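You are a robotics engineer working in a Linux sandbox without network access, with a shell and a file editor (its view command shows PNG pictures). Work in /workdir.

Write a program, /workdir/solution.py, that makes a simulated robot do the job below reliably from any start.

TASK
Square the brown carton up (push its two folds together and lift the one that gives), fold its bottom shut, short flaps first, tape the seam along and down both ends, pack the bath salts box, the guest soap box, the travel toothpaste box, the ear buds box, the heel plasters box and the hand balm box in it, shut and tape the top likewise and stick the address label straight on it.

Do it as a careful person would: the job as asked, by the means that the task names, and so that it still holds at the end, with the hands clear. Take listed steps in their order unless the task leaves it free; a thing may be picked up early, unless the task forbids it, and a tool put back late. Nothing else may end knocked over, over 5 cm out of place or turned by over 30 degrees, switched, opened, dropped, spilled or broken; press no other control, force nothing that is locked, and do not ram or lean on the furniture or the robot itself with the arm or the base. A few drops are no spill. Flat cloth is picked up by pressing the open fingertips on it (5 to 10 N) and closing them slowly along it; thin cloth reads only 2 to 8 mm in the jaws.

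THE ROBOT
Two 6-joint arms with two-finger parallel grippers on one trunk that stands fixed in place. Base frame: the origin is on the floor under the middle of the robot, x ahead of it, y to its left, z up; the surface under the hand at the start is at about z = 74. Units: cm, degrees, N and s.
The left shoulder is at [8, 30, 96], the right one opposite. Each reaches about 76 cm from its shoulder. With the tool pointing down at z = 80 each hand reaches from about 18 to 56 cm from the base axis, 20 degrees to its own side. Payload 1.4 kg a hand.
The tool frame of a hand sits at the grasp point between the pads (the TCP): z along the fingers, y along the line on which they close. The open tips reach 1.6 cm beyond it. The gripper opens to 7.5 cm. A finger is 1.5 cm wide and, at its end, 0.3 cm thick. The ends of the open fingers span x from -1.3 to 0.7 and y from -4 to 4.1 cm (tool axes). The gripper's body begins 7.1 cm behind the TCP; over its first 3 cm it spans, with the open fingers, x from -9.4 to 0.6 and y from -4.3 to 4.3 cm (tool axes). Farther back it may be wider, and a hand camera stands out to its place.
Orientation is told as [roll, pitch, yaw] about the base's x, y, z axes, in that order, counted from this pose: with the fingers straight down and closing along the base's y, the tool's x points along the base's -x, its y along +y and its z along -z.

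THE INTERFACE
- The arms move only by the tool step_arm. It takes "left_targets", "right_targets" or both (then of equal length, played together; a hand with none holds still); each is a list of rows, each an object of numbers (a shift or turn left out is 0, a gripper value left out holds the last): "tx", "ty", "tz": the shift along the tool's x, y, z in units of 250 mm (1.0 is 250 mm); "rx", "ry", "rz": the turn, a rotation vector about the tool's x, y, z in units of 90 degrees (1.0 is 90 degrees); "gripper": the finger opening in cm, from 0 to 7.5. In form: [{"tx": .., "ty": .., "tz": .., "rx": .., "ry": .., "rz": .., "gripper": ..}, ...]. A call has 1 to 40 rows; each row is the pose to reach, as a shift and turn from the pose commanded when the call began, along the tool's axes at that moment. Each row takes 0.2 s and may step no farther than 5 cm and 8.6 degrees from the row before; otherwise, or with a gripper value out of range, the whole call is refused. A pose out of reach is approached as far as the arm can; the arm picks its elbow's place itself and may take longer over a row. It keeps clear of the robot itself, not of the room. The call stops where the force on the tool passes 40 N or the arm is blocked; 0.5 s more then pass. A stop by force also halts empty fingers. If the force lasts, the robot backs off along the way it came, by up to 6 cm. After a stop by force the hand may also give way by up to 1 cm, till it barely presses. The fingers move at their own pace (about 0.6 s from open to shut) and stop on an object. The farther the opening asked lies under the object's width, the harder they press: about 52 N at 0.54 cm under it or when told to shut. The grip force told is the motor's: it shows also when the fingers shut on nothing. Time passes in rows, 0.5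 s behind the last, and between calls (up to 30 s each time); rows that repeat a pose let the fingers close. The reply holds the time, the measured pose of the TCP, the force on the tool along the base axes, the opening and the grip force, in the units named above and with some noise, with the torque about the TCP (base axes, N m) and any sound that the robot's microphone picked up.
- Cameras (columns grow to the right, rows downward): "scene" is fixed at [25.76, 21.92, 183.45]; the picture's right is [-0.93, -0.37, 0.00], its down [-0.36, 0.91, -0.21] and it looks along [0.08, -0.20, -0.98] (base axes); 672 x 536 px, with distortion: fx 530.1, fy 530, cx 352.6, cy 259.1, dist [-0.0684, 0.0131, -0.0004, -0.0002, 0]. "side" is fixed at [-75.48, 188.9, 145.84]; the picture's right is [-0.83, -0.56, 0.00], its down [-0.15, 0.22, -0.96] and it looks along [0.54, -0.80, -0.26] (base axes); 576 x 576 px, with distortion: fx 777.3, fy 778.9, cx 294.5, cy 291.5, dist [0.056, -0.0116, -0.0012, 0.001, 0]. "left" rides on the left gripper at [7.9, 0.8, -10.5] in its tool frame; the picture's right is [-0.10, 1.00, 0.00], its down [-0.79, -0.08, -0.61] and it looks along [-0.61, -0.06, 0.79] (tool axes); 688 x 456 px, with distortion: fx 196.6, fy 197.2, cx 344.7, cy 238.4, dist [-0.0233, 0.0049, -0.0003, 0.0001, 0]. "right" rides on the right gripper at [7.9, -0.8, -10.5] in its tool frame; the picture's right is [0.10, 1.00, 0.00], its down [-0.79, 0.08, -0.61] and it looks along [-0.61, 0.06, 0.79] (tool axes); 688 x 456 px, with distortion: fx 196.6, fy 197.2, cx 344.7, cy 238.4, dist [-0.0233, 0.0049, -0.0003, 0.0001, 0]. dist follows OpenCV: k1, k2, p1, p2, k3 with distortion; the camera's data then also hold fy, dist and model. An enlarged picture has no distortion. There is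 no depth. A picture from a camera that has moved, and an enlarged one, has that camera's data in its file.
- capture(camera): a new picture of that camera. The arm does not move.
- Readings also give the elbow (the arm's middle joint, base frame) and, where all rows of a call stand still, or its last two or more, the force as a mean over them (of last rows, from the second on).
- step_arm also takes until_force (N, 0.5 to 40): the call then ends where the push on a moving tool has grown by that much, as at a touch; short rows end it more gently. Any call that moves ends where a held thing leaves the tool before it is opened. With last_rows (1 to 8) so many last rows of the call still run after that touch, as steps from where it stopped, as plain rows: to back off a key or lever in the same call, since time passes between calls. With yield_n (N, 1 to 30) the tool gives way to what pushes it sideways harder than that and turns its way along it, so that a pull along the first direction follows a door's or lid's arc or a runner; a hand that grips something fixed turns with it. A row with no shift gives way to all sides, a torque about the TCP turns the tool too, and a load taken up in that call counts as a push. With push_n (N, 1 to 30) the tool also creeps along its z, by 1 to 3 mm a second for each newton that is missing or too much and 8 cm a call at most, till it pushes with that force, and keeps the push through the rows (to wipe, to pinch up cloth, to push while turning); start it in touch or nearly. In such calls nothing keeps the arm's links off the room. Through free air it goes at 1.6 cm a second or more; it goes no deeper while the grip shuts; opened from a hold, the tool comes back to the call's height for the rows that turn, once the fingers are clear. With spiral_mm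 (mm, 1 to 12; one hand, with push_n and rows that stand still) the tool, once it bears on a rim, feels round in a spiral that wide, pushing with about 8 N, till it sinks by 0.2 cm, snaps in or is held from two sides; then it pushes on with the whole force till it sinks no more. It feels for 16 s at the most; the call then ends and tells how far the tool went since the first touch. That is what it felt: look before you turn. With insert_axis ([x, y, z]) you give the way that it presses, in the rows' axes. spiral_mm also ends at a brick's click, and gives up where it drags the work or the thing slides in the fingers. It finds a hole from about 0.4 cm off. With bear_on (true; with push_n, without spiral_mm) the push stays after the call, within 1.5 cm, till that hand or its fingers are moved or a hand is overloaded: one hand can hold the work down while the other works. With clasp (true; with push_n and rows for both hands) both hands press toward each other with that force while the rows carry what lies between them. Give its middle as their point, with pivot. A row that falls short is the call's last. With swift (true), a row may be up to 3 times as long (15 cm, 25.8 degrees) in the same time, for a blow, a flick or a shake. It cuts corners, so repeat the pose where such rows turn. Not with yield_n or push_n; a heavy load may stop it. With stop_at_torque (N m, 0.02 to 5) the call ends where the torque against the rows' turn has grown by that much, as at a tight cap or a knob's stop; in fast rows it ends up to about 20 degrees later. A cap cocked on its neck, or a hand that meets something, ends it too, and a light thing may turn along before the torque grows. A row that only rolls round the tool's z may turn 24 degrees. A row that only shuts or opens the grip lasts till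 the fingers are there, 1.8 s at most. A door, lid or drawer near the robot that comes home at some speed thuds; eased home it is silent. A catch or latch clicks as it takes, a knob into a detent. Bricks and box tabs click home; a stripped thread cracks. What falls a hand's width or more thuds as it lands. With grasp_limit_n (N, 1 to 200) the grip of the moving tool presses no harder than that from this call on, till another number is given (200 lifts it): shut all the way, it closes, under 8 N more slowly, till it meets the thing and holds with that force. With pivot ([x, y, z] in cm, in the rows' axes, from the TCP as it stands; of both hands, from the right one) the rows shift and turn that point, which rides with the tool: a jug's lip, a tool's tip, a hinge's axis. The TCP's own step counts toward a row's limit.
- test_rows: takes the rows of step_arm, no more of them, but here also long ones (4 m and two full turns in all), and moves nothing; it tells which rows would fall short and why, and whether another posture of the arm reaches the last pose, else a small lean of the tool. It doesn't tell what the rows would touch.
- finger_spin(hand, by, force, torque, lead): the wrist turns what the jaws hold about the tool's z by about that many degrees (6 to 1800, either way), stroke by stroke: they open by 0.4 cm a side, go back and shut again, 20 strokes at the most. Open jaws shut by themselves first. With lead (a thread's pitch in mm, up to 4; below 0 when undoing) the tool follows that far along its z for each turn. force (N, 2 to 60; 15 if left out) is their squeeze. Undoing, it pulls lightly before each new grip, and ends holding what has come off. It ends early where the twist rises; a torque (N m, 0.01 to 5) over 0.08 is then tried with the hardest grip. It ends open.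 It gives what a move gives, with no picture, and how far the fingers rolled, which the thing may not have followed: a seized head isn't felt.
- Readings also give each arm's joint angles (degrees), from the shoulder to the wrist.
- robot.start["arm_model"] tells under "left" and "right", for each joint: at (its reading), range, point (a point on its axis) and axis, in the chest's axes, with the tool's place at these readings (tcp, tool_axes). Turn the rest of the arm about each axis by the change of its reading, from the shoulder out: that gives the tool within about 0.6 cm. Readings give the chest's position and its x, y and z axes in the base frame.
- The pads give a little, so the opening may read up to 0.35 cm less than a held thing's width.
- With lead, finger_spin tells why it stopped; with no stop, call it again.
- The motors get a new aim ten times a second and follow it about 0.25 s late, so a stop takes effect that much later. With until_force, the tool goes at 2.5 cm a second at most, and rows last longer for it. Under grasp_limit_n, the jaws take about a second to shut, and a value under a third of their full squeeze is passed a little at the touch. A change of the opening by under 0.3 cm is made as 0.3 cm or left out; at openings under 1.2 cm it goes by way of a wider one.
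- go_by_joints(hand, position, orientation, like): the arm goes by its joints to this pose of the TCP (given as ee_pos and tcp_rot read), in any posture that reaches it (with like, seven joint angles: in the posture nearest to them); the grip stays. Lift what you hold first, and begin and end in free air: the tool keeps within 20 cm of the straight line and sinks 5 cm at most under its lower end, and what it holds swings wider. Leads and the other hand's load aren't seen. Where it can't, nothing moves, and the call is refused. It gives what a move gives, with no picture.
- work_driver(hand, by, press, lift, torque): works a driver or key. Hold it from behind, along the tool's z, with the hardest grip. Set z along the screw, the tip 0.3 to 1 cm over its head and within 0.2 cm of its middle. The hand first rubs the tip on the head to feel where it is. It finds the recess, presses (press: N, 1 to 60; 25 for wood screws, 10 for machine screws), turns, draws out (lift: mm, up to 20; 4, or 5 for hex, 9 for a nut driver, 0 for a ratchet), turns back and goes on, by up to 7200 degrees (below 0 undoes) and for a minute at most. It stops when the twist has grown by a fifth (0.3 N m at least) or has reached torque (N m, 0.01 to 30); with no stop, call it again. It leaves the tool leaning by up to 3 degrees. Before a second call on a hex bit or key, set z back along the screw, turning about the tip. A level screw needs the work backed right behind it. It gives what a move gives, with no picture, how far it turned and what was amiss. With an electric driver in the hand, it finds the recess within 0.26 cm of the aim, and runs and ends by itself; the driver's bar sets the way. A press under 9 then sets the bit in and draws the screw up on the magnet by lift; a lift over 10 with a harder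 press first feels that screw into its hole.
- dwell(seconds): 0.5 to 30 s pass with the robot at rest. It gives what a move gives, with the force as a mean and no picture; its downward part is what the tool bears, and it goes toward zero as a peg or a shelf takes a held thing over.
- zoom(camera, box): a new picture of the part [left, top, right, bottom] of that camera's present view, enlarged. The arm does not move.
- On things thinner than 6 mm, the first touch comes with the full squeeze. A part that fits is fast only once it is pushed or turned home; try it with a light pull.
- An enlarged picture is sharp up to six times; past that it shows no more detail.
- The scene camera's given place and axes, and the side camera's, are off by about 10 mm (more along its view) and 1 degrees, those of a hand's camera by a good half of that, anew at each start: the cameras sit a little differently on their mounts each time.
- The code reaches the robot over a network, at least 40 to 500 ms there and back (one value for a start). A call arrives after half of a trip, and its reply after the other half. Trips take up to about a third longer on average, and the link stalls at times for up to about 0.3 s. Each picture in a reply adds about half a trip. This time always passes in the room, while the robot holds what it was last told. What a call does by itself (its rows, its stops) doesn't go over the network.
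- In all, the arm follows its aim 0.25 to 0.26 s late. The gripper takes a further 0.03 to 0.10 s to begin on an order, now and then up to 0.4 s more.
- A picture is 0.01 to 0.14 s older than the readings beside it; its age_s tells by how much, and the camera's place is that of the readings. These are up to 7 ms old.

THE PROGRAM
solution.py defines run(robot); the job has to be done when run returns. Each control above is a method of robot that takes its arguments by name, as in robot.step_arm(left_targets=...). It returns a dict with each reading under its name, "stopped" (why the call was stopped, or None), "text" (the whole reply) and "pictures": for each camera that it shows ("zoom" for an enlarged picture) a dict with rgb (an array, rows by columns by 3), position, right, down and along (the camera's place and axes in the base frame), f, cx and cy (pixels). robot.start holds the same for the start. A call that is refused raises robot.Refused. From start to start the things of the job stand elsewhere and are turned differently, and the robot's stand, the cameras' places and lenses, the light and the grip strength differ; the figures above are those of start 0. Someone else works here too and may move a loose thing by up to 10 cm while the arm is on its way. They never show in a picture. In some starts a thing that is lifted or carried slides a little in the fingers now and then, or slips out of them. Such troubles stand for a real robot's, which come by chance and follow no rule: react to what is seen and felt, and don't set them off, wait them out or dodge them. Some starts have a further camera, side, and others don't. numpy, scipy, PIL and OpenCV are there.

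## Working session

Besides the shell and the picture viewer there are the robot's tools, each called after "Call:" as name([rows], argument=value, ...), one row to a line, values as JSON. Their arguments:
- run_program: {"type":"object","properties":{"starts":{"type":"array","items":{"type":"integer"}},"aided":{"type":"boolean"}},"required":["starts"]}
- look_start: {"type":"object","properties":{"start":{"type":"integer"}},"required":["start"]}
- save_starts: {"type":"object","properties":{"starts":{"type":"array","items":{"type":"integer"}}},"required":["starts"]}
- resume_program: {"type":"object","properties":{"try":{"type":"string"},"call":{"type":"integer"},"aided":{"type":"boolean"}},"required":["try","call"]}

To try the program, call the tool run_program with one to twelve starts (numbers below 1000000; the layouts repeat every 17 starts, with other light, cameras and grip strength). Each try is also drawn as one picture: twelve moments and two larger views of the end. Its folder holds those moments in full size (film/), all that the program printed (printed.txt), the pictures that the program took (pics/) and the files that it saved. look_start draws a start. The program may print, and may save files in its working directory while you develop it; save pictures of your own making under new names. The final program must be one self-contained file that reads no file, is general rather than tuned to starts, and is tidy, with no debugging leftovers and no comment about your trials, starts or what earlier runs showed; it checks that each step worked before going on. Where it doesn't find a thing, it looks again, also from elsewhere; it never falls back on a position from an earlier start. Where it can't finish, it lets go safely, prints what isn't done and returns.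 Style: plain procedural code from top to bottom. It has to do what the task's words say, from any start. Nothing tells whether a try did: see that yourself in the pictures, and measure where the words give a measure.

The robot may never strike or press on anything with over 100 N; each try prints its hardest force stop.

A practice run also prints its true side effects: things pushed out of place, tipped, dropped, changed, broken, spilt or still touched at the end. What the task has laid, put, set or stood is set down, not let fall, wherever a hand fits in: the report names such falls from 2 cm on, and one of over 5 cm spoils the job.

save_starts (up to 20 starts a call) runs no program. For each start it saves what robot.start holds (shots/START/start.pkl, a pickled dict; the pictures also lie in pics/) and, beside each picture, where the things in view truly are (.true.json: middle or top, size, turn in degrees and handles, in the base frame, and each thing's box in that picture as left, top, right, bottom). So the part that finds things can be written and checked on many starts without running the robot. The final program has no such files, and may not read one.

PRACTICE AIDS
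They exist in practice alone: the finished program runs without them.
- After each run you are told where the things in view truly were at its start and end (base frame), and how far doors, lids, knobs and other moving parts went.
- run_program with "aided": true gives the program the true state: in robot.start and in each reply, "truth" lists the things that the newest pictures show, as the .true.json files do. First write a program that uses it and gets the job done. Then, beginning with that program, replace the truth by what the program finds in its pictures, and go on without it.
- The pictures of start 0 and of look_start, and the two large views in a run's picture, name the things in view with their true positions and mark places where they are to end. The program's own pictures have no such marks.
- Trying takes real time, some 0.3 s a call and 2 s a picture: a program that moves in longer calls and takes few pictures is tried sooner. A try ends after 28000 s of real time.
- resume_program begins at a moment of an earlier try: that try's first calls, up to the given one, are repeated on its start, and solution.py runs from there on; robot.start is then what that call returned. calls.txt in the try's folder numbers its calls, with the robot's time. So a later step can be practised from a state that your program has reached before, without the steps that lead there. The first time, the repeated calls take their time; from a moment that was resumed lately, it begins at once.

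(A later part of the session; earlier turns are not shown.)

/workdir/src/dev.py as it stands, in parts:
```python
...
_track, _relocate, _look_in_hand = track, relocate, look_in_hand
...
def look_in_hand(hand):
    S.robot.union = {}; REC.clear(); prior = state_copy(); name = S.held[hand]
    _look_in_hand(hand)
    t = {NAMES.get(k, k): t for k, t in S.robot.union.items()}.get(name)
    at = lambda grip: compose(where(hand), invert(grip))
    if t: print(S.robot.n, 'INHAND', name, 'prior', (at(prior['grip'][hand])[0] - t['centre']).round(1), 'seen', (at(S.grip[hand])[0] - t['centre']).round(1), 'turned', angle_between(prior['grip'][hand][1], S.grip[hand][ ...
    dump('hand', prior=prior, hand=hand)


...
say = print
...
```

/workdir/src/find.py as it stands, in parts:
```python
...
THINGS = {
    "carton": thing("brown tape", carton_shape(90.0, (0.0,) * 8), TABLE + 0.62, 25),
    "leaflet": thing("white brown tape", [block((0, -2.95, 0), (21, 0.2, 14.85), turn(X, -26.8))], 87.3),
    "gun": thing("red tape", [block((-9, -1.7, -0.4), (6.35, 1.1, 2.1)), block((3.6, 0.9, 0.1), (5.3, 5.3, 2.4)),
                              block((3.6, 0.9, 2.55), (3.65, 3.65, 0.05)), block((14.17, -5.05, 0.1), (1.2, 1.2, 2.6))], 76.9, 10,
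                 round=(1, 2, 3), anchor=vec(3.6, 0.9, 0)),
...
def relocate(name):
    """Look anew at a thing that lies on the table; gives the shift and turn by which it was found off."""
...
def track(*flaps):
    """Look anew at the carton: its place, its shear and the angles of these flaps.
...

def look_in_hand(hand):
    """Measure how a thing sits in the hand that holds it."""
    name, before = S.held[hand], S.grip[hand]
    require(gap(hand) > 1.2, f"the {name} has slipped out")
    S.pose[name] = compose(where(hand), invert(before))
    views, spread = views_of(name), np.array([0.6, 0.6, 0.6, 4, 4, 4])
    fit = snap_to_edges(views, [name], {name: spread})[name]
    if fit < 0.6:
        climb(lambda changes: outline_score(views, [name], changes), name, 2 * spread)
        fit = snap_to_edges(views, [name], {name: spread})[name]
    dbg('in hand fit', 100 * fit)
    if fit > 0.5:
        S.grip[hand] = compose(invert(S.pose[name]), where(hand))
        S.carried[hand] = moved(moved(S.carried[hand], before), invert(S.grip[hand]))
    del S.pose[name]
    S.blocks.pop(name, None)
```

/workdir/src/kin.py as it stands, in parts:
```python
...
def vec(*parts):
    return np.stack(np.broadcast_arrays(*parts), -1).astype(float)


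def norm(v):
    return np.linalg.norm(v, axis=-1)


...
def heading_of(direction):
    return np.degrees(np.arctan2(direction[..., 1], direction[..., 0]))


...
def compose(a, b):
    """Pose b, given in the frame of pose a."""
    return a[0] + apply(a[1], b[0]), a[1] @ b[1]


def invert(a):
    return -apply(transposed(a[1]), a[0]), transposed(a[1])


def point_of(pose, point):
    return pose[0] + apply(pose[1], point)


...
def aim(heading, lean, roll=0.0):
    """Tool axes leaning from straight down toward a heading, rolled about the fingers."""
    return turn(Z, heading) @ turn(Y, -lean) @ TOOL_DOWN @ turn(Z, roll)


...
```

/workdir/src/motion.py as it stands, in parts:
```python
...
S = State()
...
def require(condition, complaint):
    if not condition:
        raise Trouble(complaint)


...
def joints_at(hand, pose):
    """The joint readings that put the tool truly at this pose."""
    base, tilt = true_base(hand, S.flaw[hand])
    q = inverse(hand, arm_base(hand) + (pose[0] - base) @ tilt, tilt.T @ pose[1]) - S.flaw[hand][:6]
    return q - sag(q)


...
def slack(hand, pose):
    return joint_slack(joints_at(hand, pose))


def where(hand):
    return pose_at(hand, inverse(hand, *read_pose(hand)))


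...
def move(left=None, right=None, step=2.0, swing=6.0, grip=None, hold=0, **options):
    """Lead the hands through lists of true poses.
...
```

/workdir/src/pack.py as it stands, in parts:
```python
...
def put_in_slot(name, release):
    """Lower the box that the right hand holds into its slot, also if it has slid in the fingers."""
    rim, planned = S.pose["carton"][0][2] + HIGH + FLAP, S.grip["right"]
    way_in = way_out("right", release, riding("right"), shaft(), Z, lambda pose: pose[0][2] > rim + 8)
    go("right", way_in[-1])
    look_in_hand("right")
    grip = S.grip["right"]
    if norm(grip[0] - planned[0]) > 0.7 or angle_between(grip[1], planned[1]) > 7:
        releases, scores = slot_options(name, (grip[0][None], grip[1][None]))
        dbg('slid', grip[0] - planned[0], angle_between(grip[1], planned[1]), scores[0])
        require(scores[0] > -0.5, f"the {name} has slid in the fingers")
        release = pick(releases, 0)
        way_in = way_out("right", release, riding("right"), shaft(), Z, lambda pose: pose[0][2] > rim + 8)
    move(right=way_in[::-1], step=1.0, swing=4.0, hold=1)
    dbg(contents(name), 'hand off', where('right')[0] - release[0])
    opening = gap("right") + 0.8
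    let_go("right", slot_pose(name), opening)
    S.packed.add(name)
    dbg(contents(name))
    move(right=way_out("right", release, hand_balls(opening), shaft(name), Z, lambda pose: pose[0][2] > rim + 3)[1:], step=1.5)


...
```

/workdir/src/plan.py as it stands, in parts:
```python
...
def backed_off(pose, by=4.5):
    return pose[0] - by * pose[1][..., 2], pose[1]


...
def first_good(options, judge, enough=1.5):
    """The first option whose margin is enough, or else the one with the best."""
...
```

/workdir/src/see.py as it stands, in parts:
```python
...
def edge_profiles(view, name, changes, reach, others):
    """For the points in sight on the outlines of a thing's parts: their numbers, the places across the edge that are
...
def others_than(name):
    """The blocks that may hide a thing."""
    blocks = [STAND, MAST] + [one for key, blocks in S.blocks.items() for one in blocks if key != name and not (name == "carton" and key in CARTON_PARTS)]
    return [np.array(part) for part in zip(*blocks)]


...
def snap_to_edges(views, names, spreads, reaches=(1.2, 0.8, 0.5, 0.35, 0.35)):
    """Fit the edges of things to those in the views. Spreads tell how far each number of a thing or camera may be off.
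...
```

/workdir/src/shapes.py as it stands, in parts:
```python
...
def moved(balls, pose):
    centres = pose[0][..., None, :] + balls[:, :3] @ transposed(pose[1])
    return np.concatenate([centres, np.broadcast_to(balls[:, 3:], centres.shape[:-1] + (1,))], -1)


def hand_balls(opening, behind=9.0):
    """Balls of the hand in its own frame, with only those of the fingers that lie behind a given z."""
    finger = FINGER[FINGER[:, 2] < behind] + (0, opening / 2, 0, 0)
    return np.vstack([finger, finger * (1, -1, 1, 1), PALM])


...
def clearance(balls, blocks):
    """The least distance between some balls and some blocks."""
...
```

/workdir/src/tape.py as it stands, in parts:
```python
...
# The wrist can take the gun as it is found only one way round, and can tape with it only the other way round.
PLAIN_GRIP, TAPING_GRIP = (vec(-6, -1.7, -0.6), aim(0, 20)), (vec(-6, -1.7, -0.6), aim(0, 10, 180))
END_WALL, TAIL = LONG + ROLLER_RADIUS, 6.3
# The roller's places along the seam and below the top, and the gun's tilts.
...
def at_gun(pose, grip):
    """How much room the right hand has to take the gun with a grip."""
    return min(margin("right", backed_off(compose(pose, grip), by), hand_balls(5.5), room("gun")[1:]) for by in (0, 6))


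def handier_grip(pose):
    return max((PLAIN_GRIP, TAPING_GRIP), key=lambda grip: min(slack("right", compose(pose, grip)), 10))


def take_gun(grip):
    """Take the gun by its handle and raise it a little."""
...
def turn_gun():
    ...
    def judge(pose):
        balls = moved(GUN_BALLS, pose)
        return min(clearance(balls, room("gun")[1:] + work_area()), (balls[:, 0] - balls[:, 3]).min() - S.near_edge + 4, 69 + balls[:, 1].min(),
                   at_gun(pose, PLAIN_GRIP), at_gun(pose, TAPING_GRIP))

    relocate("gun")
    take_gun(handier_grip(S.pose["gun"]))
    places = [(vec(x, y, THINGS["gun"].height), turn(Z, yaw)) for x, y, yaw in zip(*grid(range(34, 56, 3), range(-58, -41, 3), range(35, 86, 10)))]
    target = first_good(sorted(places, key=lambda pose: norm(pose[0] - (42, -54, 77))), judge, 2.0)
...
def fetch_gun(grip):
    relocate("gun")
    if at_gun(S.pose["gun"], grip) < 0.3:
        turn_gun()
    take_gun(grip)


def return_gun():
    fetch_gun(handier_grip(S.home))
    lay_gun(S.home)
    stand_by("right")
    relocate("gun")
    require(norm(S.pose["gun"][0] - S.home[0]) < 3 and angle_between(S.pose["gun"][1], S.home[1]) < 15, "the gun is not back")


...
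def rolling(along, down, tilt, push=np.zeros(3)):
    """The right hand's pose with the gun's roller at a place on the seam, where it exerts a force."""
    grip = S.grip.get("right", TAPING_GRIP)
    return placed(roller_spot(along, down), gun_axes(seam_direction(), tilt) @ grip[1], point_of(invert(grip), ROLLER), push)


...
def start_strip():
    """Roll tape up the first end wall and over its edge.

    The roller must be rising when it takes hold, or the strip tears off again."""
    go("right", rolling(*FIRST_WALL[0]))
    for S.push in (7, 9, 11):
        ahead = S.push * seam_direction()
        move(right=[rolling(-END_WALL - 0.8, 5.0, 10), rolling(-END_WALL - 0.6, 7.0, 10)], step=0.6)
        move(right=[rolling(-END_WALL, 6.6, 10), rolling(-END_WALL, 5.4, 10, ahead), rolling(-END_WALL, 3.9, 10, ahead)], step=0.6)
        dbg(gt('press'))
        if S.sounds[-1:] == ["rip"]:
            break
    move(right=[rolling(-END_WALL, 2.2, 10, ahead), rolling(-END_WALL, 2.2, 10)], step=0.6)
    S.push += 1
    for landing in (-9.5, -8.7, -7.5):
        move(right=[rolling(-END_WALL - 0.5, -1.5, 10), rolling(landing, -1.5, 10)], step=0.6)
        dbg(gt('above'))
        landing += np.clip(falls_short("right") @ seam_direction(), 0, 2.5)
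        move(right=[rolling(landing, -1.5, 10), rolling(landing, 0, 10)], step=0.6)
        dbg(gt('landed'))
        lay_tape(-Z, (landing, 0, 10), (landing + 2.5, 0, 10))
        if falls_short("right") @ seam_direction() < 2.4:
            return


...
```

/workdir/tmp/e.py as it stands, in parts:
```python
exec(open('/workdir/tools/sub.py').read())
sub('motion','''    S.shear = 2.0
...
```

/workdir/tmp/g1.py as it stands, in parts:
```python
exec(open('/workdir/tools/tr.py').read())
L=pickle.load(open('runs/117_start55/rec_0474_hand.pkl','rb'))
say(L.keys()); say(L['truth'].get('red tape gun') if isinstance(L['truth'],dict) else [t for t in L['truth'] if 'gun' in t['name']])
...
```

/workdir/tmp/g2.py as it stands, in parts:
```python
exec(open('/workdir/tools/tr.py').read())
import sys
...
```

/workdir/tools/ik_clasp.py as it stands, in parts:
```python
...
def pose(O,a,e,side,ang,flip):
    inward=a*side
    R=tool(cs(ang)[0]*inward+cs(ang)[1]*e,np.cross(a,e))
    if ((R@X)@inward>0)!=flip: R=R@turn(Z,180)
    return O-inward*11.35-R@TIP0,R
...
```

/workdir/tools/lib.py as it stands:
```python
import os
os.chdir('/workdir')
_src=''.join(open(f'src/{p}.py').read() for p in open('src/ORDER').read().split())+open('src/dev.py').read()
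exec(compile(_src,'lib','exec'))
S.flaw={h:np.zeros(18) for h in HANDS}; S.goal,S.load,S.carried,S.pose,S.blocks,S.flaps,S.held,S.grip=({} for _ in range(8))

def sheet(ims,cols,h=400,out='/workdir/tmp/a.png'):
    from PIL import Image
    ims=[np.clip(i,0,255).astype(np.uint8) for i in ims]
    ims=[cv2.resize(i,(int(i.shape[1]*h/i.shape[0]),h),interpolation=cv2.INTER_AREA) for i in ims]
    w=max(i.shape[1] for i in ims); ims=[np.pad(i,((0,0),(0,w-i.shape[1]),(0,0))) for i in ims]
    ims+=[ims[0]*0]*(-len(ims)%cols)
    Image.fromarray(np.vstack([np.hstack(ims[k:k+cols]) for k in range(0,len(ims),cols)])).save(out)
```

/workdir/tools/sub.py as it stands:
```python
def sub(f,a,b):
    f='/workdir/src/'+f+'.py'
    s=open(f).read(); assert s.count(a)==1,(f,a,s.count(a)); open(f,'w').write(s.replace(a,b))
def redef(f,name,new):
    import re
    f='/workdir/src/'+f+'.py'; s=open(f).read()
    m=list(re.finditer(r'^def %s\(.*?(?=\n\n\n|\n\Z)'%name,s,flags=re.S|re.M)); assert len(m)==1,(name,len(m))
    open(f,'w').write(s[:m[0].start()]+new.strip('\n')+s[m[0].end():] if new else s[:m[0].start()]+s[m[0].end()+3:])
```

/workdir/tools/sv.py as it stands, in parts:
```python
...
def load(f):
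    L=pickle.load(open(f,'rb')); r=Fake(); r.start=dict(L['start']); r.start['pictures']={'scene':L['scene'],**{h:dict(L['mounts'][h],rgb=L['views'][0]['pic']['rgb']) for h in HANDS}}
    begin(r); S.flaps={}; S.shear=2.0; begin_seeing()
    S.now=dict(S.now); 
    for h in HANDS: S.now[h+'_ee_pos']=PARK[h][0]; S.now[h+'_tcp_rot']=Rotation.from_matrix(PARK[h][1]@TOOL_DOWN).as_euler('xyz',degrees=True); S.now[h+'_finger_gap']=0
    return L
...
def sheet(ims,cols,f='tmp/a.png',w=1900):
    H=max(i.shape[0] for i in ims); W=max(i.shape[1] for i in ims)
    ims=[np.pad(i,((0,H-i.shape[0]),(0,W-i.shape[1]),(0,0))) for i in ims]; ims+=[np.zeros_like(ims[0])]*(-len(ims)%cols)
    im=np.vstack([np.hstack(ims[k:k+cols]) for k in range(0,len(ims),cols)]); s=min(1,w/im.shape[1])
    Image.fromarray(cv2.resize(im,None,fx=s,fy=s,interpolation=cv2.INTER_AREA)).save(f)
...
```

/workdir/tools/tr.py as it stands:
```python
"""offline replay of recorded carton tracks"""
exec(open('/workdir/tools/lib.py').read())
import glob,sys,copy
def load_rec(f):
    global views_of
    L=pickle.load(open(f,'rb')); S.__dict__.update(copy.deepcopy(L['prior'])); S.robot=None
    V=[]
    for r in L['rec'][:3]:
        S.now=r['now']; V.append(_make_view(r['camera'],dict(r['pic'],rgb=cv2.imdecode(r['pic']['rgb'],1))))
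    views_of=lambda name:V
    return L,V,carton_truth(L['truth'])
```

```bash
cd /workdir && cat src/see.py
```

```text
# ---------------------------------------------------------------- pictures

# Colours against the table's: log red/green, log green/blue, log brightness, and the spreads of hue and of brightness.
PALETTE = [("table", 0.0, 0.01, -0.08, 0.04, 0.2), ("table", 0.02, 0.05, -0.5, 0.05, 0.25), ("floor", 0.24, 0.0, -0.45, 0.06, 0.4),
           ("dark", -0.07, -0.18, -1.3, 0.09, 0.4), ("white", -0.05, -0.12, 0.15, 0.04, 0.2),
           ("brown", 0.16, 0.17, -0.4, 0.05, 0.3), ("brown", 0.24, 0.28, -1.1, 0.07, 0.4), ("tape", 0.45, 0.65, -0.7, 0.13, 0.4),
           ("red", 1.1, -0.12, -1.4, 0.2, 0.5), ("pink", 0.58, -0.22, -0.75, 0.12, 0.45), ("purple", 0.23, -0.66, -0.85, 0.12, 0.45),
           ("blue", -0.5, -0.55, -0.75, 0.13, 0.45), ("yellow", 0.14, 1.0, -0.3, 0.16, 0.4), ("green", -0.28, 0.22, -0.45, 0.12, 0.45)]
COARSE = 170
PIXEL_ERROR, EDGE_ERROR = 1.2, 0.15


def told_pose(picture):
    return np.array(picture["position"], float), axes_of(*(unit(np.array(picture[key], float)) for key in ("right", "down", "along")))


def lens_of(picture):
    return np.array([[picture["f"], 0, picture["cx"]], [0, picture.get("fy", picture["f"]), picture["cy"]], [0, 0, 1]], float)


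def begin_seeing():
    """Note where the cameras are told to sit: the scene camera in the room, the others on their hands."""
    S.wide = {camera: S.robot.start["pictures"][camera] for camera in ("scene",) + HANDS}
    S.mount = {camera: told_pose(picture) for camera, picture in S.wide.items()}
    S.mount.update({hand: compose(invert(read_pose(hand)), S.mount[hand]) for hand in HANDS})
    S.flaw["scene"], S.white, S.former = np.zeros(6), {}, {}


def true_mount(camera, change=0.0):
    flaw = (S.flaw[camera] + change)[0 if camera == "scene" else 6:]
    return compose(S.mount[camera], (flaw[:3], from_rotvec(np.radians(flaw[3:6]))))


def camera_pose(camera, q, change=0.0):
    mount = true_mount(camera, change)
    return mount if camera == "scene" else compose(pose_at(camera, q, S.flaw[camera] + change), mount)


def view_pose(view, changes={}):
    flaw = (S.flaw[view.camera] + changes.get(view.camera, 0.0)).tobytes()
    if view.placed[0] != flaw:
        view.placed = flaw, camera_pose(view.camera, view.q, changes.get(view.camera, 0.0))
    return view.placed[1]


def project(lens, pose, points):
    """Pixel places and depths of points."""
    seen = (points - pose[0]) @ pose[1]
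    depth = np.maximum(seen[..., 2], 1.0)
    return seen[..., :2] / depth[..., None] * lens.diagonal()[:2] + lens[:2, 2], depth


def rays(lens, pose, pixels):
    return unit(vec(pixels[..., 0], pixels[..., 1], 1) @ np.linalg.inv(lens).T @ pose[1].T)


def hues(logs):
    return vec(logs[..., 0] - logs[..., 1], logs[..., 1] - logs[..., 2], logs[..., 1])


def behind_arms(eye, directions):
    """Which of these rays the robot's arms stop."""
    balls = np.vstack([body_balls(hand, where(hand), hand_balls(gap(hand))) for hand in HANDS])
    distance = norm(balls[:, :3] - eye)
    balls, distance = balls[distance > 6.5], distance[distance > 6.5]
    cone = np.sqrt(1 - np.minimum((balls[:, 3] + 0.3 + 0.015 * distance) / distance, 0.95) ** 2)
    return (directions @ unit(balls[:, :3] - eye).T > cone).any(-1)


def table_colour(colours, guess):
    """The commonest colour near a guess, or the guess if there is little of it."""
    colour = np.median(colours[colours[:, 1] > np.median(colours[:, 1])], 0) if guess is None else guess
    for _ in range(5):
        weights = np.exp(-((hues(colours - colour) / (0.04, 0.04, 0.3)) ** 2).sum(1) / 2) + 1e-9
        if weights.sum() < 100:
            break
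        colour = np.average(colours, 0, weights)
    return colour


def make_view(camera, picture):
    """A picture made ready for fitting: its edges, and coarse maps of its colours and of what the arms leave free."""
    rgb, lens = picture["rgb"], lens_of(picture)
    if "dist" in picture:
        rgb = cv2.undistort(rgb, lens, np.array(picture["dist"], float))
    q = None if camera == "scene" else inverse(camera, *compose(told_pose(picture), invert(S.mount[camera])))
    view = SimpleNamespace(camera=camera, q=q, placed=[None], shares={}, lens=lens, rgb=cv2.GaussianBlur(rgb.astype(np.float32), (0, 0), 0.6) + 8)
    scale = COARSE / max(rgb.shape[:2])
    small = cv2.resize(np.log(view.rgb), None, fx=scale, fy=scale, interpolation=cv2.INTER_AREA)
    view.coarse = np.array([[scale, 0, scale / 2 - 0.5], [0, scale, scale / 2 - 0.5], [0, 0, 1]]) @ lens
    pose = view_pose(view)
    view.rays = rays(view.coarse, pose, vec(*np.indices(small.shape[:2])[::-1]))
    view.free = ~behind_arms(pose[0], view.rays)
    spots = pose[0] + view.rays * (TABLE - pose[0][2]) / np.minimum(view.rays[..., 2:], -0.01)
    on_table = view.free & (abs(spots[..., :2] - (48, 0)) < (14, 60)).all(-1)
    if "dist" in picture:
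        S.white[camera] = table_colour(small[on_table], S.white.get(camera, S.white.get("scene")))
    entries = np.array([entry[1:] for entry in PALETTE])
    spreads = entries[:, (3, 3, 4)]
    cost = (((hues(small - S.white[camera])[..., None, :] - entries[:, :3]) / spreads) ** 2).sum(-1) / 2 + np.log(spreads).sum(1)
    odds = np.exp(cost.min(-1, keepdims=True) - cost)
    view.colours = (odds / odds.sum(-1, keepdims=True)).astype(np.float32)
    return view


def shoot(camera, around=None):
    """A list with the camera's view, enlarged round some points if these are given; empty if they lie outside it."""
    if around is None:
        return [make_view(camera, S.robot.capture(camera=camera)["pictures"][camera])]
    q = None if camera == "scene" else inverse(camera, *read_pose(camera))
    pixels, depth = project(lens_of(S.wide[camera]), camera_pose(camera, q), around)
    size = np.array(S.wide[camera]["rgb"].shape[1::-1])
    middle, half = (pixels.min(0) + pixels.max(0)) / 2, np.maximum(np.ptp(pixels, axis=0) / 2, size / 12)
    low, high = np.clip([middle - half, middle + half], 0, size).astype(int)
    if (high - low).min() < 30 or depth.max() < 5:
        return []
    return [make_view(camera, S.robot.zoom(camera=camera, box=[*map(int, low), *map(int, high)])["pictures"]["zoom"])]


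def share_of(view, colours):
    """For each coarse pixel, how sure it is to have one of these colours."""
    if colours not in view.shares:
        view.shares[colours] = view.colours @ np.array([entry[0] in colours for entry in PALETTE], np.float32)
    return view.shares[colours]


# ---------------------------------------------------------------- fitting things to pictures
# A thing is a list of parts, each a block or the cylinder within one. A change of a thing holds a shift and a turn
# in the room's axes, and for the carton also changes of its shear and of its eight flaps; a camera's adds to its flaw.

FLAPS = tuple((face, end) for end in ENDS for face in SHORT_FACES + LONG_FACES)


@functools.lru_cache(64)
def carton_shape(shear, angles):
    return [one for blocks in carton_parts(dict(zip(FLAPS, angles)), shear).values() for one in blocks]


def changed(name, change):
    """A thing's pose after a change, and the carton's shear and flaps."""
    change = np.r_[change, np.zeros(15)][:15]
    pose = S.pose[name][0] + change[:3], from_rotvec(np.radians(change[3:6])) @ S.pose[name][1]
    folds = S.shear + change[6], tuple(S.flaps.get(flap, 0.0) + more for flap, more in zip(FLAPS, change[7:]))
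    return (on_table(pose, carton_shape(*folds)) if name == "carton" else pose, *folds)


def parts_of(name, changes={}):
    """Places, axes and half sizes of a thing's parts."""
    pose, *folds = changed(name, changes.get(name, 0.0))
    places, axes, halves = map(np.array, zip(*(carton_shape(*folds) if name == "carton" else THINGS[name].parts)))
    return (*compose(pose, (places, axes)), halves)


@functools.cache
def wireframe(name):
    """The corners of a thing's parts, and points along their edges with the edge's way and its two faces' normals."""
    corners, samples = [], []
    for k, (_, _, half) in enumerate(THINGS[name].parts):
        sides = 24 if k in THINGS[name].round else 4
        normals = toward(np.arange(sides) * 360 / sides)
        ring = toward((np.arange(sides) + 0.5) * 360 / sides) / cos_sin(180 / sides)[0] * half
        corners += [(k, *(corner + z * Z)) for corner in ring for z in (-half[2], half[2])]
        edges = [(ring[i - 1] + up * half, ring[i] + up * half, normals[i], up) for i in range(sides) for up in (Z, -Z)]
        edges += [(ring[i - 1] - Z * half, ring[i - 1] + Z * half, normals[i - 1], normals[i]) for i in range(sides)]
        for a, b, first, second in edges:
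            count = round(norm(b - a) / 1.0)
            samples += [(k, *(a + (b - a) * (i + 1) / (count + 1)), *unit(b - a), *first, *second) for i in range(count)]
    corners, samples = np.array(corners), np.array(samples)
    return (corners[:, 0].astype(int), corners[:, 1:]), (samples[:, 0].astype(int), *samples[:, 1:].reshape(-1, 4, 3).swapaxes(0, 1))


def corners_of(name, changes={}):
    part, points = wireframe(name)[0]
    return point_of(pick(parts_of(name, changes), part), points)


def silhouette(view, name, corners, changes={}):
    """A coarse mask of a thing, its area with what lies outside the view, and its pixels to a cm."""
    (pixels, depth), part = project(view.coarse, view_pose(view, changes), corners), wireframe(name)[0][0]
    mask, pixels = np.zeros(view.free.shape, np.uint8), (pixels * 8).astype(np.int32)
    for k in range(part[-1] + 1) if depth.max() > 3 else ():
        cv2.fillConvexPoly(mask, cv2.convexHull(pixels[part == k]), 1, shift=3)
    return mask, cv2.contourArea(cv2.convexHull(pixels)) / 64, view.coarse[0, 0] / depth.mean()


def likeness(views, name, changes={}):
    """For each view, how well a thing's colours fill its outline and end there, and how much of the outline is in sight."""
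    corners, results = corners_of(name, changes), []
    for view in views:
        mask, whole, scale = silhouette(view, name, corners, changes)
        width = 2 * max(1, round(min(1.5 * scale, 8))) + 1
        share = share_of(view, THINGS[name].colours)
        inside, ring = share[(mask > 0) & view.free], share[(cv2.dilate(mask, np.ones((width, width), np.uint8)) > mask) & view.free]
        in_sight = min(1.0, len(inside) / (whole + 1)) * min(1.0, whole / 150)
        results.append((inside.mean() - ring.mean(), in_sight) if len(inside) and len(ring) else (0, 0))
    return np.array(results).T


def outline_score(views, names, changes={}):
    return sum((quality - 0.2) @ in_sight for quality, in_sight in (likeness(views, name, changes) for name in names))


def accept(changes):
    for name, change in changes.items():
        if name in S.flaw:
            S.flaw[name] = S.flaw[name] + change
            continue
        pose, shear, angles = changed(name, change)
        if name == "carton":
            S.shear, S.flaps = shear, dict(zip(FLAPS, angles))
        note(name, pose)


def climb(score, name, steps, rounds=3):
    """Change a thing or camera by ever smaller steps, one number at a time, as long as that raises a score."""
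    change = np.zeros(len(steps))
    best = score({name: change})
    for moves in [np.diag(steps)[np.nonzero(steps)] / 2 ** k for k in range(rounds)]:
        for _ in range(8):
            before = best
            for trial in (*moves, *-moves):
                value = score({name: change + trial})
                if value > best:
                    best, change = value, change + trial
            if best == before:
                break
    accept({name: change})
    return best


def obstructed(eye, points, blocks):
    """For each point and block, whether the block lies in the way from the eye to the point."""
    places, axes, halves = blocks
    start = apply(transposed(axes), eye - places)
    way = np.einsum("nj,mjk->nmk", points - eye, axes)
    way[abs(way) < 1e-9] = 1e-9
    ends = (np.array([-1, 1])[:, None, None, None] * (halves + 0.06) - start) / way
    enter, leave = ends.min(0).max(-1), ends.max(0).min(-1)
    return (enter < leave) & (enter < 1) & (leave > 0)


def edge_points(name, changes={}):
    part, points = wireframe(name)[1][:2]
    return point_of(pick(parts_of(name, changes), part), points)


def edge_profiles(view, name, changes, reach, others):
    """For the points in sight on the outlines of a thing's parts: their numbers, the places across the edge that are
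    looked at, the change of colour at each, the edge's normal and the pixels to a cm."""
    pose, parts = view_pose(view, changes), parts_of(name, changes)
    part, points, *directions = wireframe(name)[1]
    points = point_of(pick(parts, part), points)
    way, first, second = (apply(parts[1][part], direction) for direction in directions)
    sight = points - pose[0]
    pixels, depth = project(view.lens, pose, points)
    size = np.array(view.rgb.shape[1::-1])
    faces = np.sum([(normal * sight).sum(1) < 0 for normal in (first, second)], 0)
    shown = (faces == 1) | (faces == 2) & (name in BOX_SIZES)
    k = np.nonzero(shown & (depth > 4) & (abs(pixels - size / 2) < size / 2 - 4).all(1))[0]
    column, row = (pixels[k] / size * view.free.shape[::-1]).astype(int).T
    k = k[view.free[row, column]]
    hidden = obstructed(pose[0], points[k], [np.concatenate(pair) for pair in zip(parts, others)])
    hidden[np.arange(len(k)), part[k]] = False
    k = k[~hidden.any(1)]
    along = unit(project(view.lens, pose, points[k] + 0.05 * way[k])[0] - pixels[k] + 1e-9)
    normal, scale = along[:, ::-1] * (-1, 1), view.lens[0, 0] / depth[k]
    line = pixels[k, None] + (np.maximum(reach * scale, 3.0)[:, None] * np.linspace(-1, 1, 25))[..., None] * normal[:, None]
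    strip = (line + np.array([-0.25, 0, 0.25])[:, None, None, None] * (scale[:, None] * along)[:, None]).astype(np.float32)
    colours = sum(cv2.remap(view.rgb, places, None, cv2.INTER_LINEAR, borderMode=cv2.BORDER_REPLICATE) for places in strip) if len(k) else np.ones((0, 25, 3))
    slope = ndimage.gaussian_filter1d(colours / colours.mean(1, keepdims=True), 1.2, axis=1, order=1, mode="nearest")
    return k, line, norm(hues(slope) * (6.0, 4.5, 1.5)), normal, scale


def others_than(name):
    """The blocks that may hide a thing."""
    blocks = [STAND, MAST] + [one for key, blocks in S.blocks.items() for one in blocks if key != name and not (name == "carton" and key in CARTON_PARTS)]
    return [np.array(part) for part in zip(*blocks)]


def edge_matches(view, name, changes, reach, others):
    """Where the picture has an edge near each point in sight: its number, the edge's place and normal, and its pixels to a cm."""
    k, line, contrast, normal, scale = edge_profiles(view, name, changes, reach, others)
    peaks = (contrast >= np.roll(contrast, 1, 1)) & (contrast >= np.roll(contrast, -1, 1)) & (contrast > 0.03)
    best = (peaks * contrast / (contrast + 0.15) * (1 - 0.7 * np.linspace(-1, 1, 25) ** 2))[:, 1:-1].argmax(1) + 1
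    rows = np.arange(len(k))
    before, at, after = (contrast[rows, best + i] for i in (-1, 0, 1))
    finer = np.clip(0.5 * (before - after) / np.minimum(before - 2 * at + after, -1e-9), -0.5, 0.5)
    found = line[rows, best] + finer[:, None] * (line[:, 1] - line[:, 0])
    return (*pick((k, found, normal, scale), peaks[rows, best]), len(k))


def snap_to_edges(views, names, spreads, reaches=(1.2, 0.8, 0.5, 0.35, 0.35)):
    """Fit the edges of things to those in the views. Spreads tell how far each number of a thing or camera may be off.

    Gives for each thing and camera the share of the edges in sight that were found in their places."""
    changes = {name: np.zeros(len(spread)) for name, spread in spreads.items()}
    unknowns = [(name, k) for name, spread in spreads.items() for k in np.nonzero(spread)[0]]
    others = {name: others_than(name) for name in names}

    def misses(changes):
        points = {name: edge_points(name, changes) for name in names}
        poses = [view_pose(view, changes) for view in views]
        return np.concatenate([((project(views[i].lens, poses[i], points[name][k])[0] - found) * normal).sum(1) / scale
                               for (i, name), (k, found, normal, scale, _) in matches.items()])

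    for reach in reaches:
        matches = {(i, name): edge_matches(view, name, changes, reach, others[name]) for i, view in enumerate(views) for name in names}
        errors = np.concatenate([np.hypot(EDGE_ERROR, PIXEL_ERROR / match[3]) for match in matches.values()])
        miss = misses(changes)
        slopes = np.array([misses({**changes, name: changes[name] + 0.01 * (np.arange(len(changes[name])) == k)}) - miss for name, k in unknowns]).T / 0.01
        firmness = np.array([spreads[name][k] ** -2.0 for name, k in unknowns])
        pull = firmness * [changes[name][k] + (S.flaw[name][k] if name in S.flaw else 0) for name, k in unknowns]
        step = np.zeros(len(unknowns))
        for _ in range(4):
            weights = 1 / (errors ** 2 * (1 + ((miss + slopes @ step) / np.maximum(reach / 4, errors / 2.5)) ** 2))
            step = -np.linalg.solve(slopes.T * weights @ slopes + np.diag(firmness), slopes.T * weights @ miss + pull)
        for (name, k), more in zip(unknowns, step):
            changes[name][k] += more
    fine = np.split(abs(misses(changes)) < 1.2 * errors, np.cumsum([len(match[0]) for match in matches.values()]))
    counts = {key: np.array([0, 10]) for key in (*names, *S.flaw)}
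    for ((i, name), match), some in zip(matches.items(), fine):
        for key in (name, views[i].camera):
            counts[key] += some.sum(), match[-1]
    accept(changes)
    return {key: good / in_sight for key, (good, in_sight) in counts.items()}
```

```bash
cd /workdir && export OMP_NUM_THREADS=1 && cat > tmp/g3.py <<'E'
exec(open('/workdir/tools/tr.py').read())
def overlay(view,names,s=1.0):
    im=np.ascontiguousarray(np.clip(view.rgb-8,0,255).astype(np.uint8))
    for n in names:
        k,line,*_=edge_profiles(view,n,{},0.4,others_than(n))
        for u in line[:,12]: cv2.circle(im,tuple((u*16).astype(int)),40,(0,255,0),-1,cv2.LINE_AA,4)
    return im
ims=[]
for f in ['runs/117_start55/rec_0474_hand.pkl','runs/117_start58/rec_0406_hand.pkl']:
    L,V,_=load_rec(f)
    S.pose['gun']=compose(where('right'),invert(S.grip['right']))
    ims+=[overlay(v,['gun']) for v in V]
    _look_in_hand('right')
    S.pose['gun']=compose(where('right'),invert(S.grip['right']))
    ims+=[overlay(v,['gun']) for v in V]
sheet(ims,4,330)
E
python3 tmp/g3.py
```

```text
(no output)
```

View /workdir/tmp/a.png

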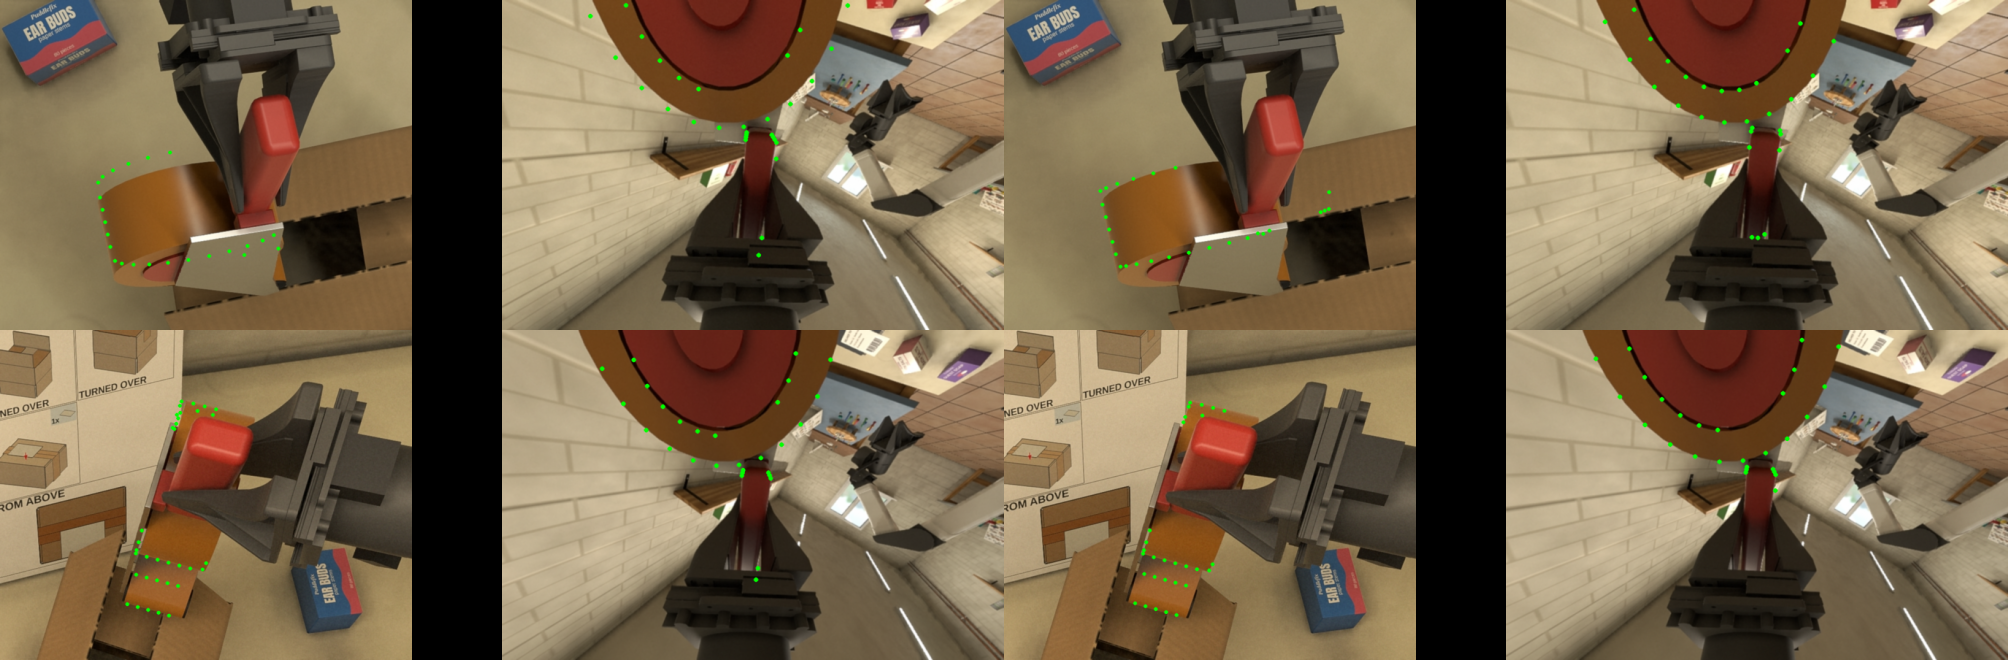

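```bash
cd /workdir && export OMP_NUM_THREADS=1 && cat > tmp/g2.py <<'E'
exec(open('/workdir/tools/tr.py').read())
res={}
for f in sorted(glob.glob('runs/11[37]_start*/rec_*_hand.pkl')):
    L=pickle.load(open(f,'rb'))
    if L['prior']['held'].get(L['hand'])!='gun': continue
    t=L['truth'].get('red tape gun')
    if not t or 'handles' not in t: continue
    L,V,_=load_rec(f)
    G0=compose(where('right'),invert(S.grip['right']))
    for key in ('prior',4,2,1.2,0.7,0.3):
        S.pose['gun']=G0; fit=0
        if key!='prior': fit=snap_to_edges(V,['gun'],{'gun':np.r_[[0.6]*3,[key]*3]})['gun']
        G=S.pose['gun']; I=invert(G); c=point_of(I,np.array(t['centre'])); d=point_of(I,np.array(t['handles'][0]))-c
        tilt=(d[2]+0.05)/9.35; yaw=-(d[1]+1.68)/9.35
        roller=c+vec(5.05*yaw,14.17*yaw,-14.17*tilt)
        res.setdefault(key,[]).append((*roller,np.degrees(tilt),fit,norm(G[0]-G0[0])))
for k,r in res.items():
    r=np.array(r); say(k,'mean',r.mean(0),'sd',r.std(0),'max',abs(r).max(0),'minfit',r[:,4].min().round(2))
E
python3 tmp/g2.py
```

```text
prior mean [ 0.5  -0.05 -0.22  0.03  0.    0.  ] sd [0.16 0.22 0.41 0.98 0.   0.  ] max [0.93 0.68 1.59 3.67 0.   0.  ] minfit 0.0
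4 mean [ 0.33 -0.01 -0.23 -0.04  0.76  0.31] sd [0.14 0.2  0.6  2.39 0.05 0.14] max [ 0.54  0.71  2.78 10.68  0.85  0.72] minfit 0.63
2 mean [ 0.34 -0.01 -0.21  0.    0.75  0.3 ] sd [0.13 0.2  0.49 1.99 0.05 0.16] max [0.53 0.57 2.25 9.27 0.86 0.83] minfit 0.65
1.2 mean [ 0.34 -0.   -0.18  0.08  0.75  0.29] sd [0.1  0.18 0.35 1.24 0.06 0.14] max [0.53 0.43 1.26 4.27 0.86 0.69] minfit 0.58
0.7 mean [ 0.34 -0.01 -0.17  0.06  0.76  0.3 ] sd [0.1  0.16 0.35 1.04 0.05 0.13] max [0.54 0.37 1.59 4.06 0.85 0.7 ] minfit 0.61
0.3 mean [ 0.34 -0.04 -0.15  0.04  0.73  0.3 ] sd [0.11 0.15 0.34 0.98 0.06 0.14] max [0.54 0.49 1.54 3.73 0.83 0.73] minfit 0.57
```

```bash
cd /workdir && export OMP_NUM_THREADS=1 && grep -h "gun to" runs/117_start*/log.txt; grep -A12 "^def aim" src/kin.py; grep -n "JOINT_LOW\b" src/kin.py | head -2; cat > tmp/g4.py <<'E'
exec(open('/workdir/tools/tr.py').read())
n,d=pickle.load(open('runs/117_start36/ck_end.pkl','rb')); S.__dict__.update(d)
P=S.pose['gun']; say(P[0],heading_of(P[1][:,0]))
for roll in (0,180):
  for lean in range(-30,51,10):
    g=(vec(-6,-1.7,-0.6),aim(0,lean,roll))
    say(roll,lean,round(float(at_gun(P,g)),1),joints_at('right',compose(P,g)).round(0),joints_at('right',backed_off(compose(P,g),6)).round(0), round(float(clearance(moved(hand_balls(5.5),g),THINGS['gun'].parts[1:])),1))
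E
python3 tmp/g4.py
```

```text
73 gun to [ 43.  -52.   76.9] 55.0
140 gun to [ 43.  -55.   76.9] 35.0
73 gun to [ 43.  -55.   76.9] 35.0
73 gun to [ 43.  -55.   76.9] 45.0
73 gun to [ 43.  -55.   76.9] 35.0
72 gun to [ 43.  -55.   76.9] 35.0
73 gun to [ 43.  -55.   76.9] 35.0
73 gun to [ 43.  -55.   76.9] 35.0
73 gun to [ 43.  -52.   76.9] 55.0
73 gun to [ 43.  -55.   76.9] 35.0
73 gun to [ 43.  -55.   76.9] 35.0
73 gun to [ 43.  -55.   76.9] 35.0
def aim(heading, lean, roll=0.0):
    """Tool axes leaning from straight down toward a heading, rolled about the fingers."""
    return turn(Z, heading) @ turn(Y, -lean) @ TOOL_DOWN @ turn(Z, roll)


def arm_base(hand):
    return np.array([6.0, 30.0 * SIDE[hand], 96.0])


def arm_chain(hand, q):
    """Places of shoulder, elbow, bend of the forearm, wrist, wrist centre and TCP, and the tool's axes."""
    q = np.moveaxis(q, -1, 0)
    A = turn(Z, q[0])
22:JOINT_LOW = np.array([-140.0, -88.0, 22.0, -88.0, -88.0, -118.0])
[ 50.3  -51.28  76.9 ] 69.97551137515516
0 -30 4.0 [-19.  69.  57.  53.  29. -87.] [-16.  65.  52.  64.  29. -83.] -2.9
0 -20 4.0 [-22.  66.  58.  54.  19. -90.] [-19.  62.  53.  64.  19. -87.] -1.7
0 -10 3.7 [-25.  65.  56.  56.   9. -93.] [-24.  60.  51.  66.   9. -92.] -0.7
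0 0 3.0 [-28.  65.  53.  60.  -1. -96.] [-28.  62.  46.  70.  -1. -96.] -0.2
0 10 1.8 [ -31.   67.   48.   65.  -10. -100.] [ -32.   66.   37.   77.  -10. -101.] 0.3
0 20 -6.3 [ -35.   72.   38.   73.  -20. -103.] [ -37.   78.   14.   92.  -20. -106.] 1.1
0 30 -6.4 [ -38.   85.   14.   89.  -29. -108.] [ -41.   79.   14.   96.  -29. -111.] 1.9
0 40 -7.2 [ -41.   86.   14.   94.  -38. -114.] [ -44.   81.   14.  101.  -37. -118.] 2.5
0 50 -8.3 [ -43.   88.   14.  101.  -46. -121.] [ -47.   84.   14.  108.  -44. -126.] 2.6
180 -30 4.0 [-28.  63.  57.  53.  29.  83.] [-24.  60.  52.  64.  29.  87.] 1.0
180 -20 3.6 [-31.  65.  53.  56.  19.  80.] [-29.  60.  48.  66.  19.  83.] 2.3
180 -10 2.8 [-34.  67.  47.  61.   9.  77.] [-33.  64.  41.  71.   9.  78.] 3.0
180 0 0.3 [-38.  73.  38.  67.  -0.  74.] [-37.  73.  24.  81.  -0.  74.] 3.7
180 10 -6.3 [-41.  86.  14.  82. -10.  71.] [-41.  79.  14.  88. -10.  70.] 3.5
180 20 -6.3 [-43.  87.  14.  85. -19.  68.] [-45.  81.  14.  91. -19.  66.] 3.3
180 30 -6.3 [-45.  89.  14.  88. -27.  63.] [-48.  84.  14.  95. -27.  61.] 3.1
180 40 -6.9 [-47.  92.  14.  93. -36.  59.] [-51.  88.  14.  99. -34.  55.] 3.0
180 50 -7.8 [-49.  95.  14.  98. -43.  52.] [-52.  91.  14. 105. -41.  48.] 2.8
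```

```bash
cd /workdir && python3 - <<'E'
exec(open('/workdir/tools/sub.py').read())
sub('tape','''PLAIN_GRIP, TAPING_GRIP = (vec(-6, -1.7, -0.6), aim(0, 20)), (vec(-6, -1.7, -0.6), aim(0, 10, 180))
''','''GUN_GRIPS = [(vec(-6, -1.7, -0.6), aim(0, lean, roll)) for lean, roll in ((20, 0), (10, 180), (10, 0), (-5, 180), (-20, 180), (35, 0), (30, 180))]
PLAIN_GRIP, TAPING_GRIP = GUN_GRIPS[:2]
''')
redef('tape','handier_grip','''def handiest_grip(pose):
    return first_good(GUN_GRIPS, lambda grip: min(slack("right", backed_off(compose(pose, grip), by)) for by in (0, 6)), 5)
''')
sub('tape','''                   at_gun(pose, PLAIN_GRIP), at_gun(pose, TAPING_GRIP))

    relocate("gun")
    take_gun(handier_grip(S.pose["gun"]))
''','''                   *(at_gun(pose, grip) for grip in grips))

    relocate("gun")
    take_gun(handiest_grip(S.pose["gun"]))
    grips = PLAIN_GRIP, TAPING_GRIP, S.grip["right"], handiest_grip(S.home)
''')
sub('tape','fetch_gun(handier_grip(S.home))','fetch_gun(handiest_grip(S.home))')
sub('tape','''    look_in_hand("right")
    track()
''','''    look_in_hand("right", 0.8)
    require(norm(S.grip["right"][0] - TAPING_GRIP[0]) < 1.3, "the gun has slid in the fingers")
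    track()
''')
sub('tape','''            break
    move(right=[rolling(-END_WALL, 2.2, 10, ahead)''','''            break
    require("rip" in S.sounds, "the tape does not take hold")
    move(right=[rolling(-END_WALL, 2.2, 10, ahead)''')
sub('find','''def look_in_hand(hand):
    """Measure how a thing sits in the hand that holds it."""''','''def look_in_hand(hand, sway=4.0):
    """Measure how a thing sits in the hand that holds it, where it may have turned by about so many degrees."""''')
sub('find','np.array([0.6, 0.6, 0.6, 4, 4, 4])','np.repeat((0.6, sway), 3)')
sub('dev','def look_in_hand(hand):','def look_in_hand(hand, *a):')
sub('dev','    _look_in_hand(hand)','    _look_in_hand(hand, *a)')
E
awk '/^(8[0-9][0-9]|9[0-4][0-9]) /' runs/117_start46/log.txt | cut -c1-250 | head -50
```

```text
800 in hand fit 73.7
800 INHAND bath salts box prior [ 0.4 -0.4 -0.7] seen [ 0.4 -0.5 -0.4] turned 5.0
801 in: bath  [-0.3 -1.   1.3] -1 20 hand off [-0.4 -0.3 -0.6]
802 in: bath  [-0.1 -0.7 -0.1] 1 3
807 TRACK true [ 43.  -15.1  79.2] hd -65 up [-0.  0.  1.] th 87 rb=90 | prior (0.0,0.1,-0.0) hd -0.1 sh 0  | seen (0.0,0.1,-0.0) hd -0.1 sh -0  0.83
807 in: heel  [ 0.  0. -0.] 0 0 | trave [ 0.4 -0.4 -0. ] 0 0 | guest [-0.5 -0.4 -0. ] 2 0 | bath  [-0.1 -0.7 -0.1] 1 3
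812 SEEN hand  0.2,0.0,0 moved 0.0
812 pack hand balm box 1.0 1.5 [-0.   0.1  2.2] (hd 0 lean 0 q [ 67.   0. -86.]) (hd 0 lean 0 q [52. -0. -4.])
816 seen from right 78.3 [ 0.1  0.4 -0.4] 1.4
818 gap 5.5 5.6 [0.1 0.  0.3]
822 in hand fit 72.2
822 INHAND hand balm box prior [ 0.4  0.2 -0.4] seen [ 0.3  0.2 -0. ] turned 1.0
823 in: hand  [-0.1 -0.5  1.7] 0 0 hand off [-0.1 -0.  -0.1]
824 in: hand  [-0.3 -0.4  0.1] 1 2
830 TRACK true [ 43.  -15.1  79.2] hd -65 up [-0.  0.  1.] th 87 rb=90 | prior (0.0,0.1,-0.0) hd -0.1 sh -0  | seen (0.0,0.1,-0.0) hd -0.0 sh 0  0.84
830 in: heel  [ 0.  0. -0.] -0 0 | trave [ 0.4 -0.4 -0. ] -0 0 | guest [-0.5 -0.4 -0. ] 2 0 | bath  [-0.1 -0.7 -0.1] 1 3 | hand  [-0.3 -0.4  0.1] 1 2
836 SEEN ear b -0.0,0.2,1 moved 0.2
836 shift ear buds box left [1.5 1.5 1. ] (hd -3 lean 24 q [17.  1.  2.]) (hd -0 lean 24 q [ 21. -12. -31.]) [40.   7.  75.9]
839 seen from left 79.6 [ 0.2  0.1 -0.2] 0.5
841 gap 4.7 4.8 [ 0.1 -0.1  0.1]
850 SEEN ear b 0.0,0.1,1 moved 0.7
850 pack ear buds box 1.0 0.4 [-3.2  0.   1.9] (hd 1 lean 24 q [35. 19. 49.]) (hd 25 lean 24 q [22. -1. -4.])
853 seen from right 79.6 [0.3 0.1 0.1] 0.7
855 gap 4.7 4.8 [ 0.1 -0.1 -0. ]
859 in hand fit 67.7
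859 INHAND ear buds box prior [0.2 0.1 0.1] seen [0.5 0.  0.1] turned 0.7
860 in: ear b [-0.1 -0.6  0.9] -0 1 hand off [-0.3 -0.  -0.3]
861 in: ear b [ 0.  -0.6 -0.1] -1 3
867 TRACK true [ 43.  -15.1  79.2] hd -65 up [-0.  0.  1.] th 87 rb=90 | prior (0.0,0.1,-0.0) hd -0.0 sh 0  | seen (0.0,0.1,-0.0) hd -0.0 sh 0  0.82
867 in: heel  [ 0.  0. -0.] 1 0 | trave [ 0.4 -0.4 -0. ] 0 0 | guest [-0.5 -0.4 -0. ] 2 0 | bath  [-0.1 -0.7 -0.1] 1 3 | hand  [-0.3 -0.4  0.1] 1 2 | ear b [ 0.  -0.6 -0.1] -1 3
870 break short 2.0 (hd 25 lean 42 q [ 72. -40. -77.]) (hd 11 lean 31 q [ 64. -27. -75.]) (hd 25 lean 18 q [ 49.  -5. -18.]) (hd 48 lean 20 q [ 38. -11. -11.])
877 TRACK true [ 43.  -15.   79.2] hd -65 up [-0.  0.  1.] th 87 lt=11 | prior (0.0,0.0,0.0) hd 0.0 sh 0 lt-11 | seen (0.2,0.1,0.0) hd 0.4 sh 0 lt-11 0.86
888 left th=87.4 lt=99 [50.3, -11.6, 79.2] -67.0 90
889 backing 3.8 (hd -62 lean 72 q [-60.  30. -50.])
901 right th=87.4 lb=90 lt=50 rt=94 [50.3, -11.6, 79.2] -67.0 90
908 TRACK true [ 43.3 -14.9  79.2] hd -68 up [-0.  0.  1.] th 87 rb=90 rt=48 | prior (-0.1,-0.0,-0.0) hd 2.9 sh 0 rt-3 | seen (0.0,0.0,-0.0) hd 0.3 sh -0  0.91
908 overbend 0.6 (hd -55 lean 24 q [51.  5. 16.]) (hd -51 lean 12 q [62.  2. 15.]) (hd 80 lean 36 q [ 61. -36. -47.]) (hd 55 lean 24 q [ 27. -17. -51.])
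915 held th=87.4 lb=90 lt=108 rb=90 rt=144 [50.3, -11.6, 79.2] -67.0 90
923 TRACK true [ 43.3 -14.9  79.2] hd -68 up [-0.  0.  1.] th 87 rb=90 rt=87 | prior (0.0,0.0,-0.0) hd 0.3 sh -0  | seen (-0.0,0.0,-0.0) hd 0.3 sh -0  0.92
923 TROUBLE Trouble('the short flaps do not stay down') @ shut_short_top_flaps:2800 > fold_short_flaps:1779 > require:191  th=87.4 rb=90 rt=87 [50.3, -11.6, 79.2] -67.0 90
929 TRACK true [ 43.3 -14.9  79.2] hd -68 up [-0.  0.  1.] th 87 rb=90 rt=87 | prior (-0.0,0.0,-0.0) hd 0.3 sh -0  | seen (-0.0,0.0,-0.0) hd 0.4 sh -0  0.93
930 overbend 0.6 (hd -55 lean 24 q [51.  5. 16.]) (hd -51 lean 12 q [62.  2. 15.]) (hd 80 lean 36 q [ 61. -36. -47.]) (hd 55 lean 24 q [ 27. -17. -51.])
937 held th=87.4 lb=90 lt=108 rb=90 rt=144 [50.3, -11.6, 79.2] -67.0 90
945 TRACK true [ 43.3 -14.9  79.2] hd -68 up [0. 0. 1.] th 87 rb=90 rt=87 | prior (0.0,0.1,-0.0) hd 0.4 sh -0  | seen (0.0,0.1,-0.0) hd 0.3 sh -0  0.92
945 TROUBLE Trouble('the short flaps do not stay down') @ shut_short_top_flaps:2800 > fold_short_flaps:1779 > require:191  th=87.4 rb=90 rt=87 [50.3, -11.6, 79.2] -67.0 90
```

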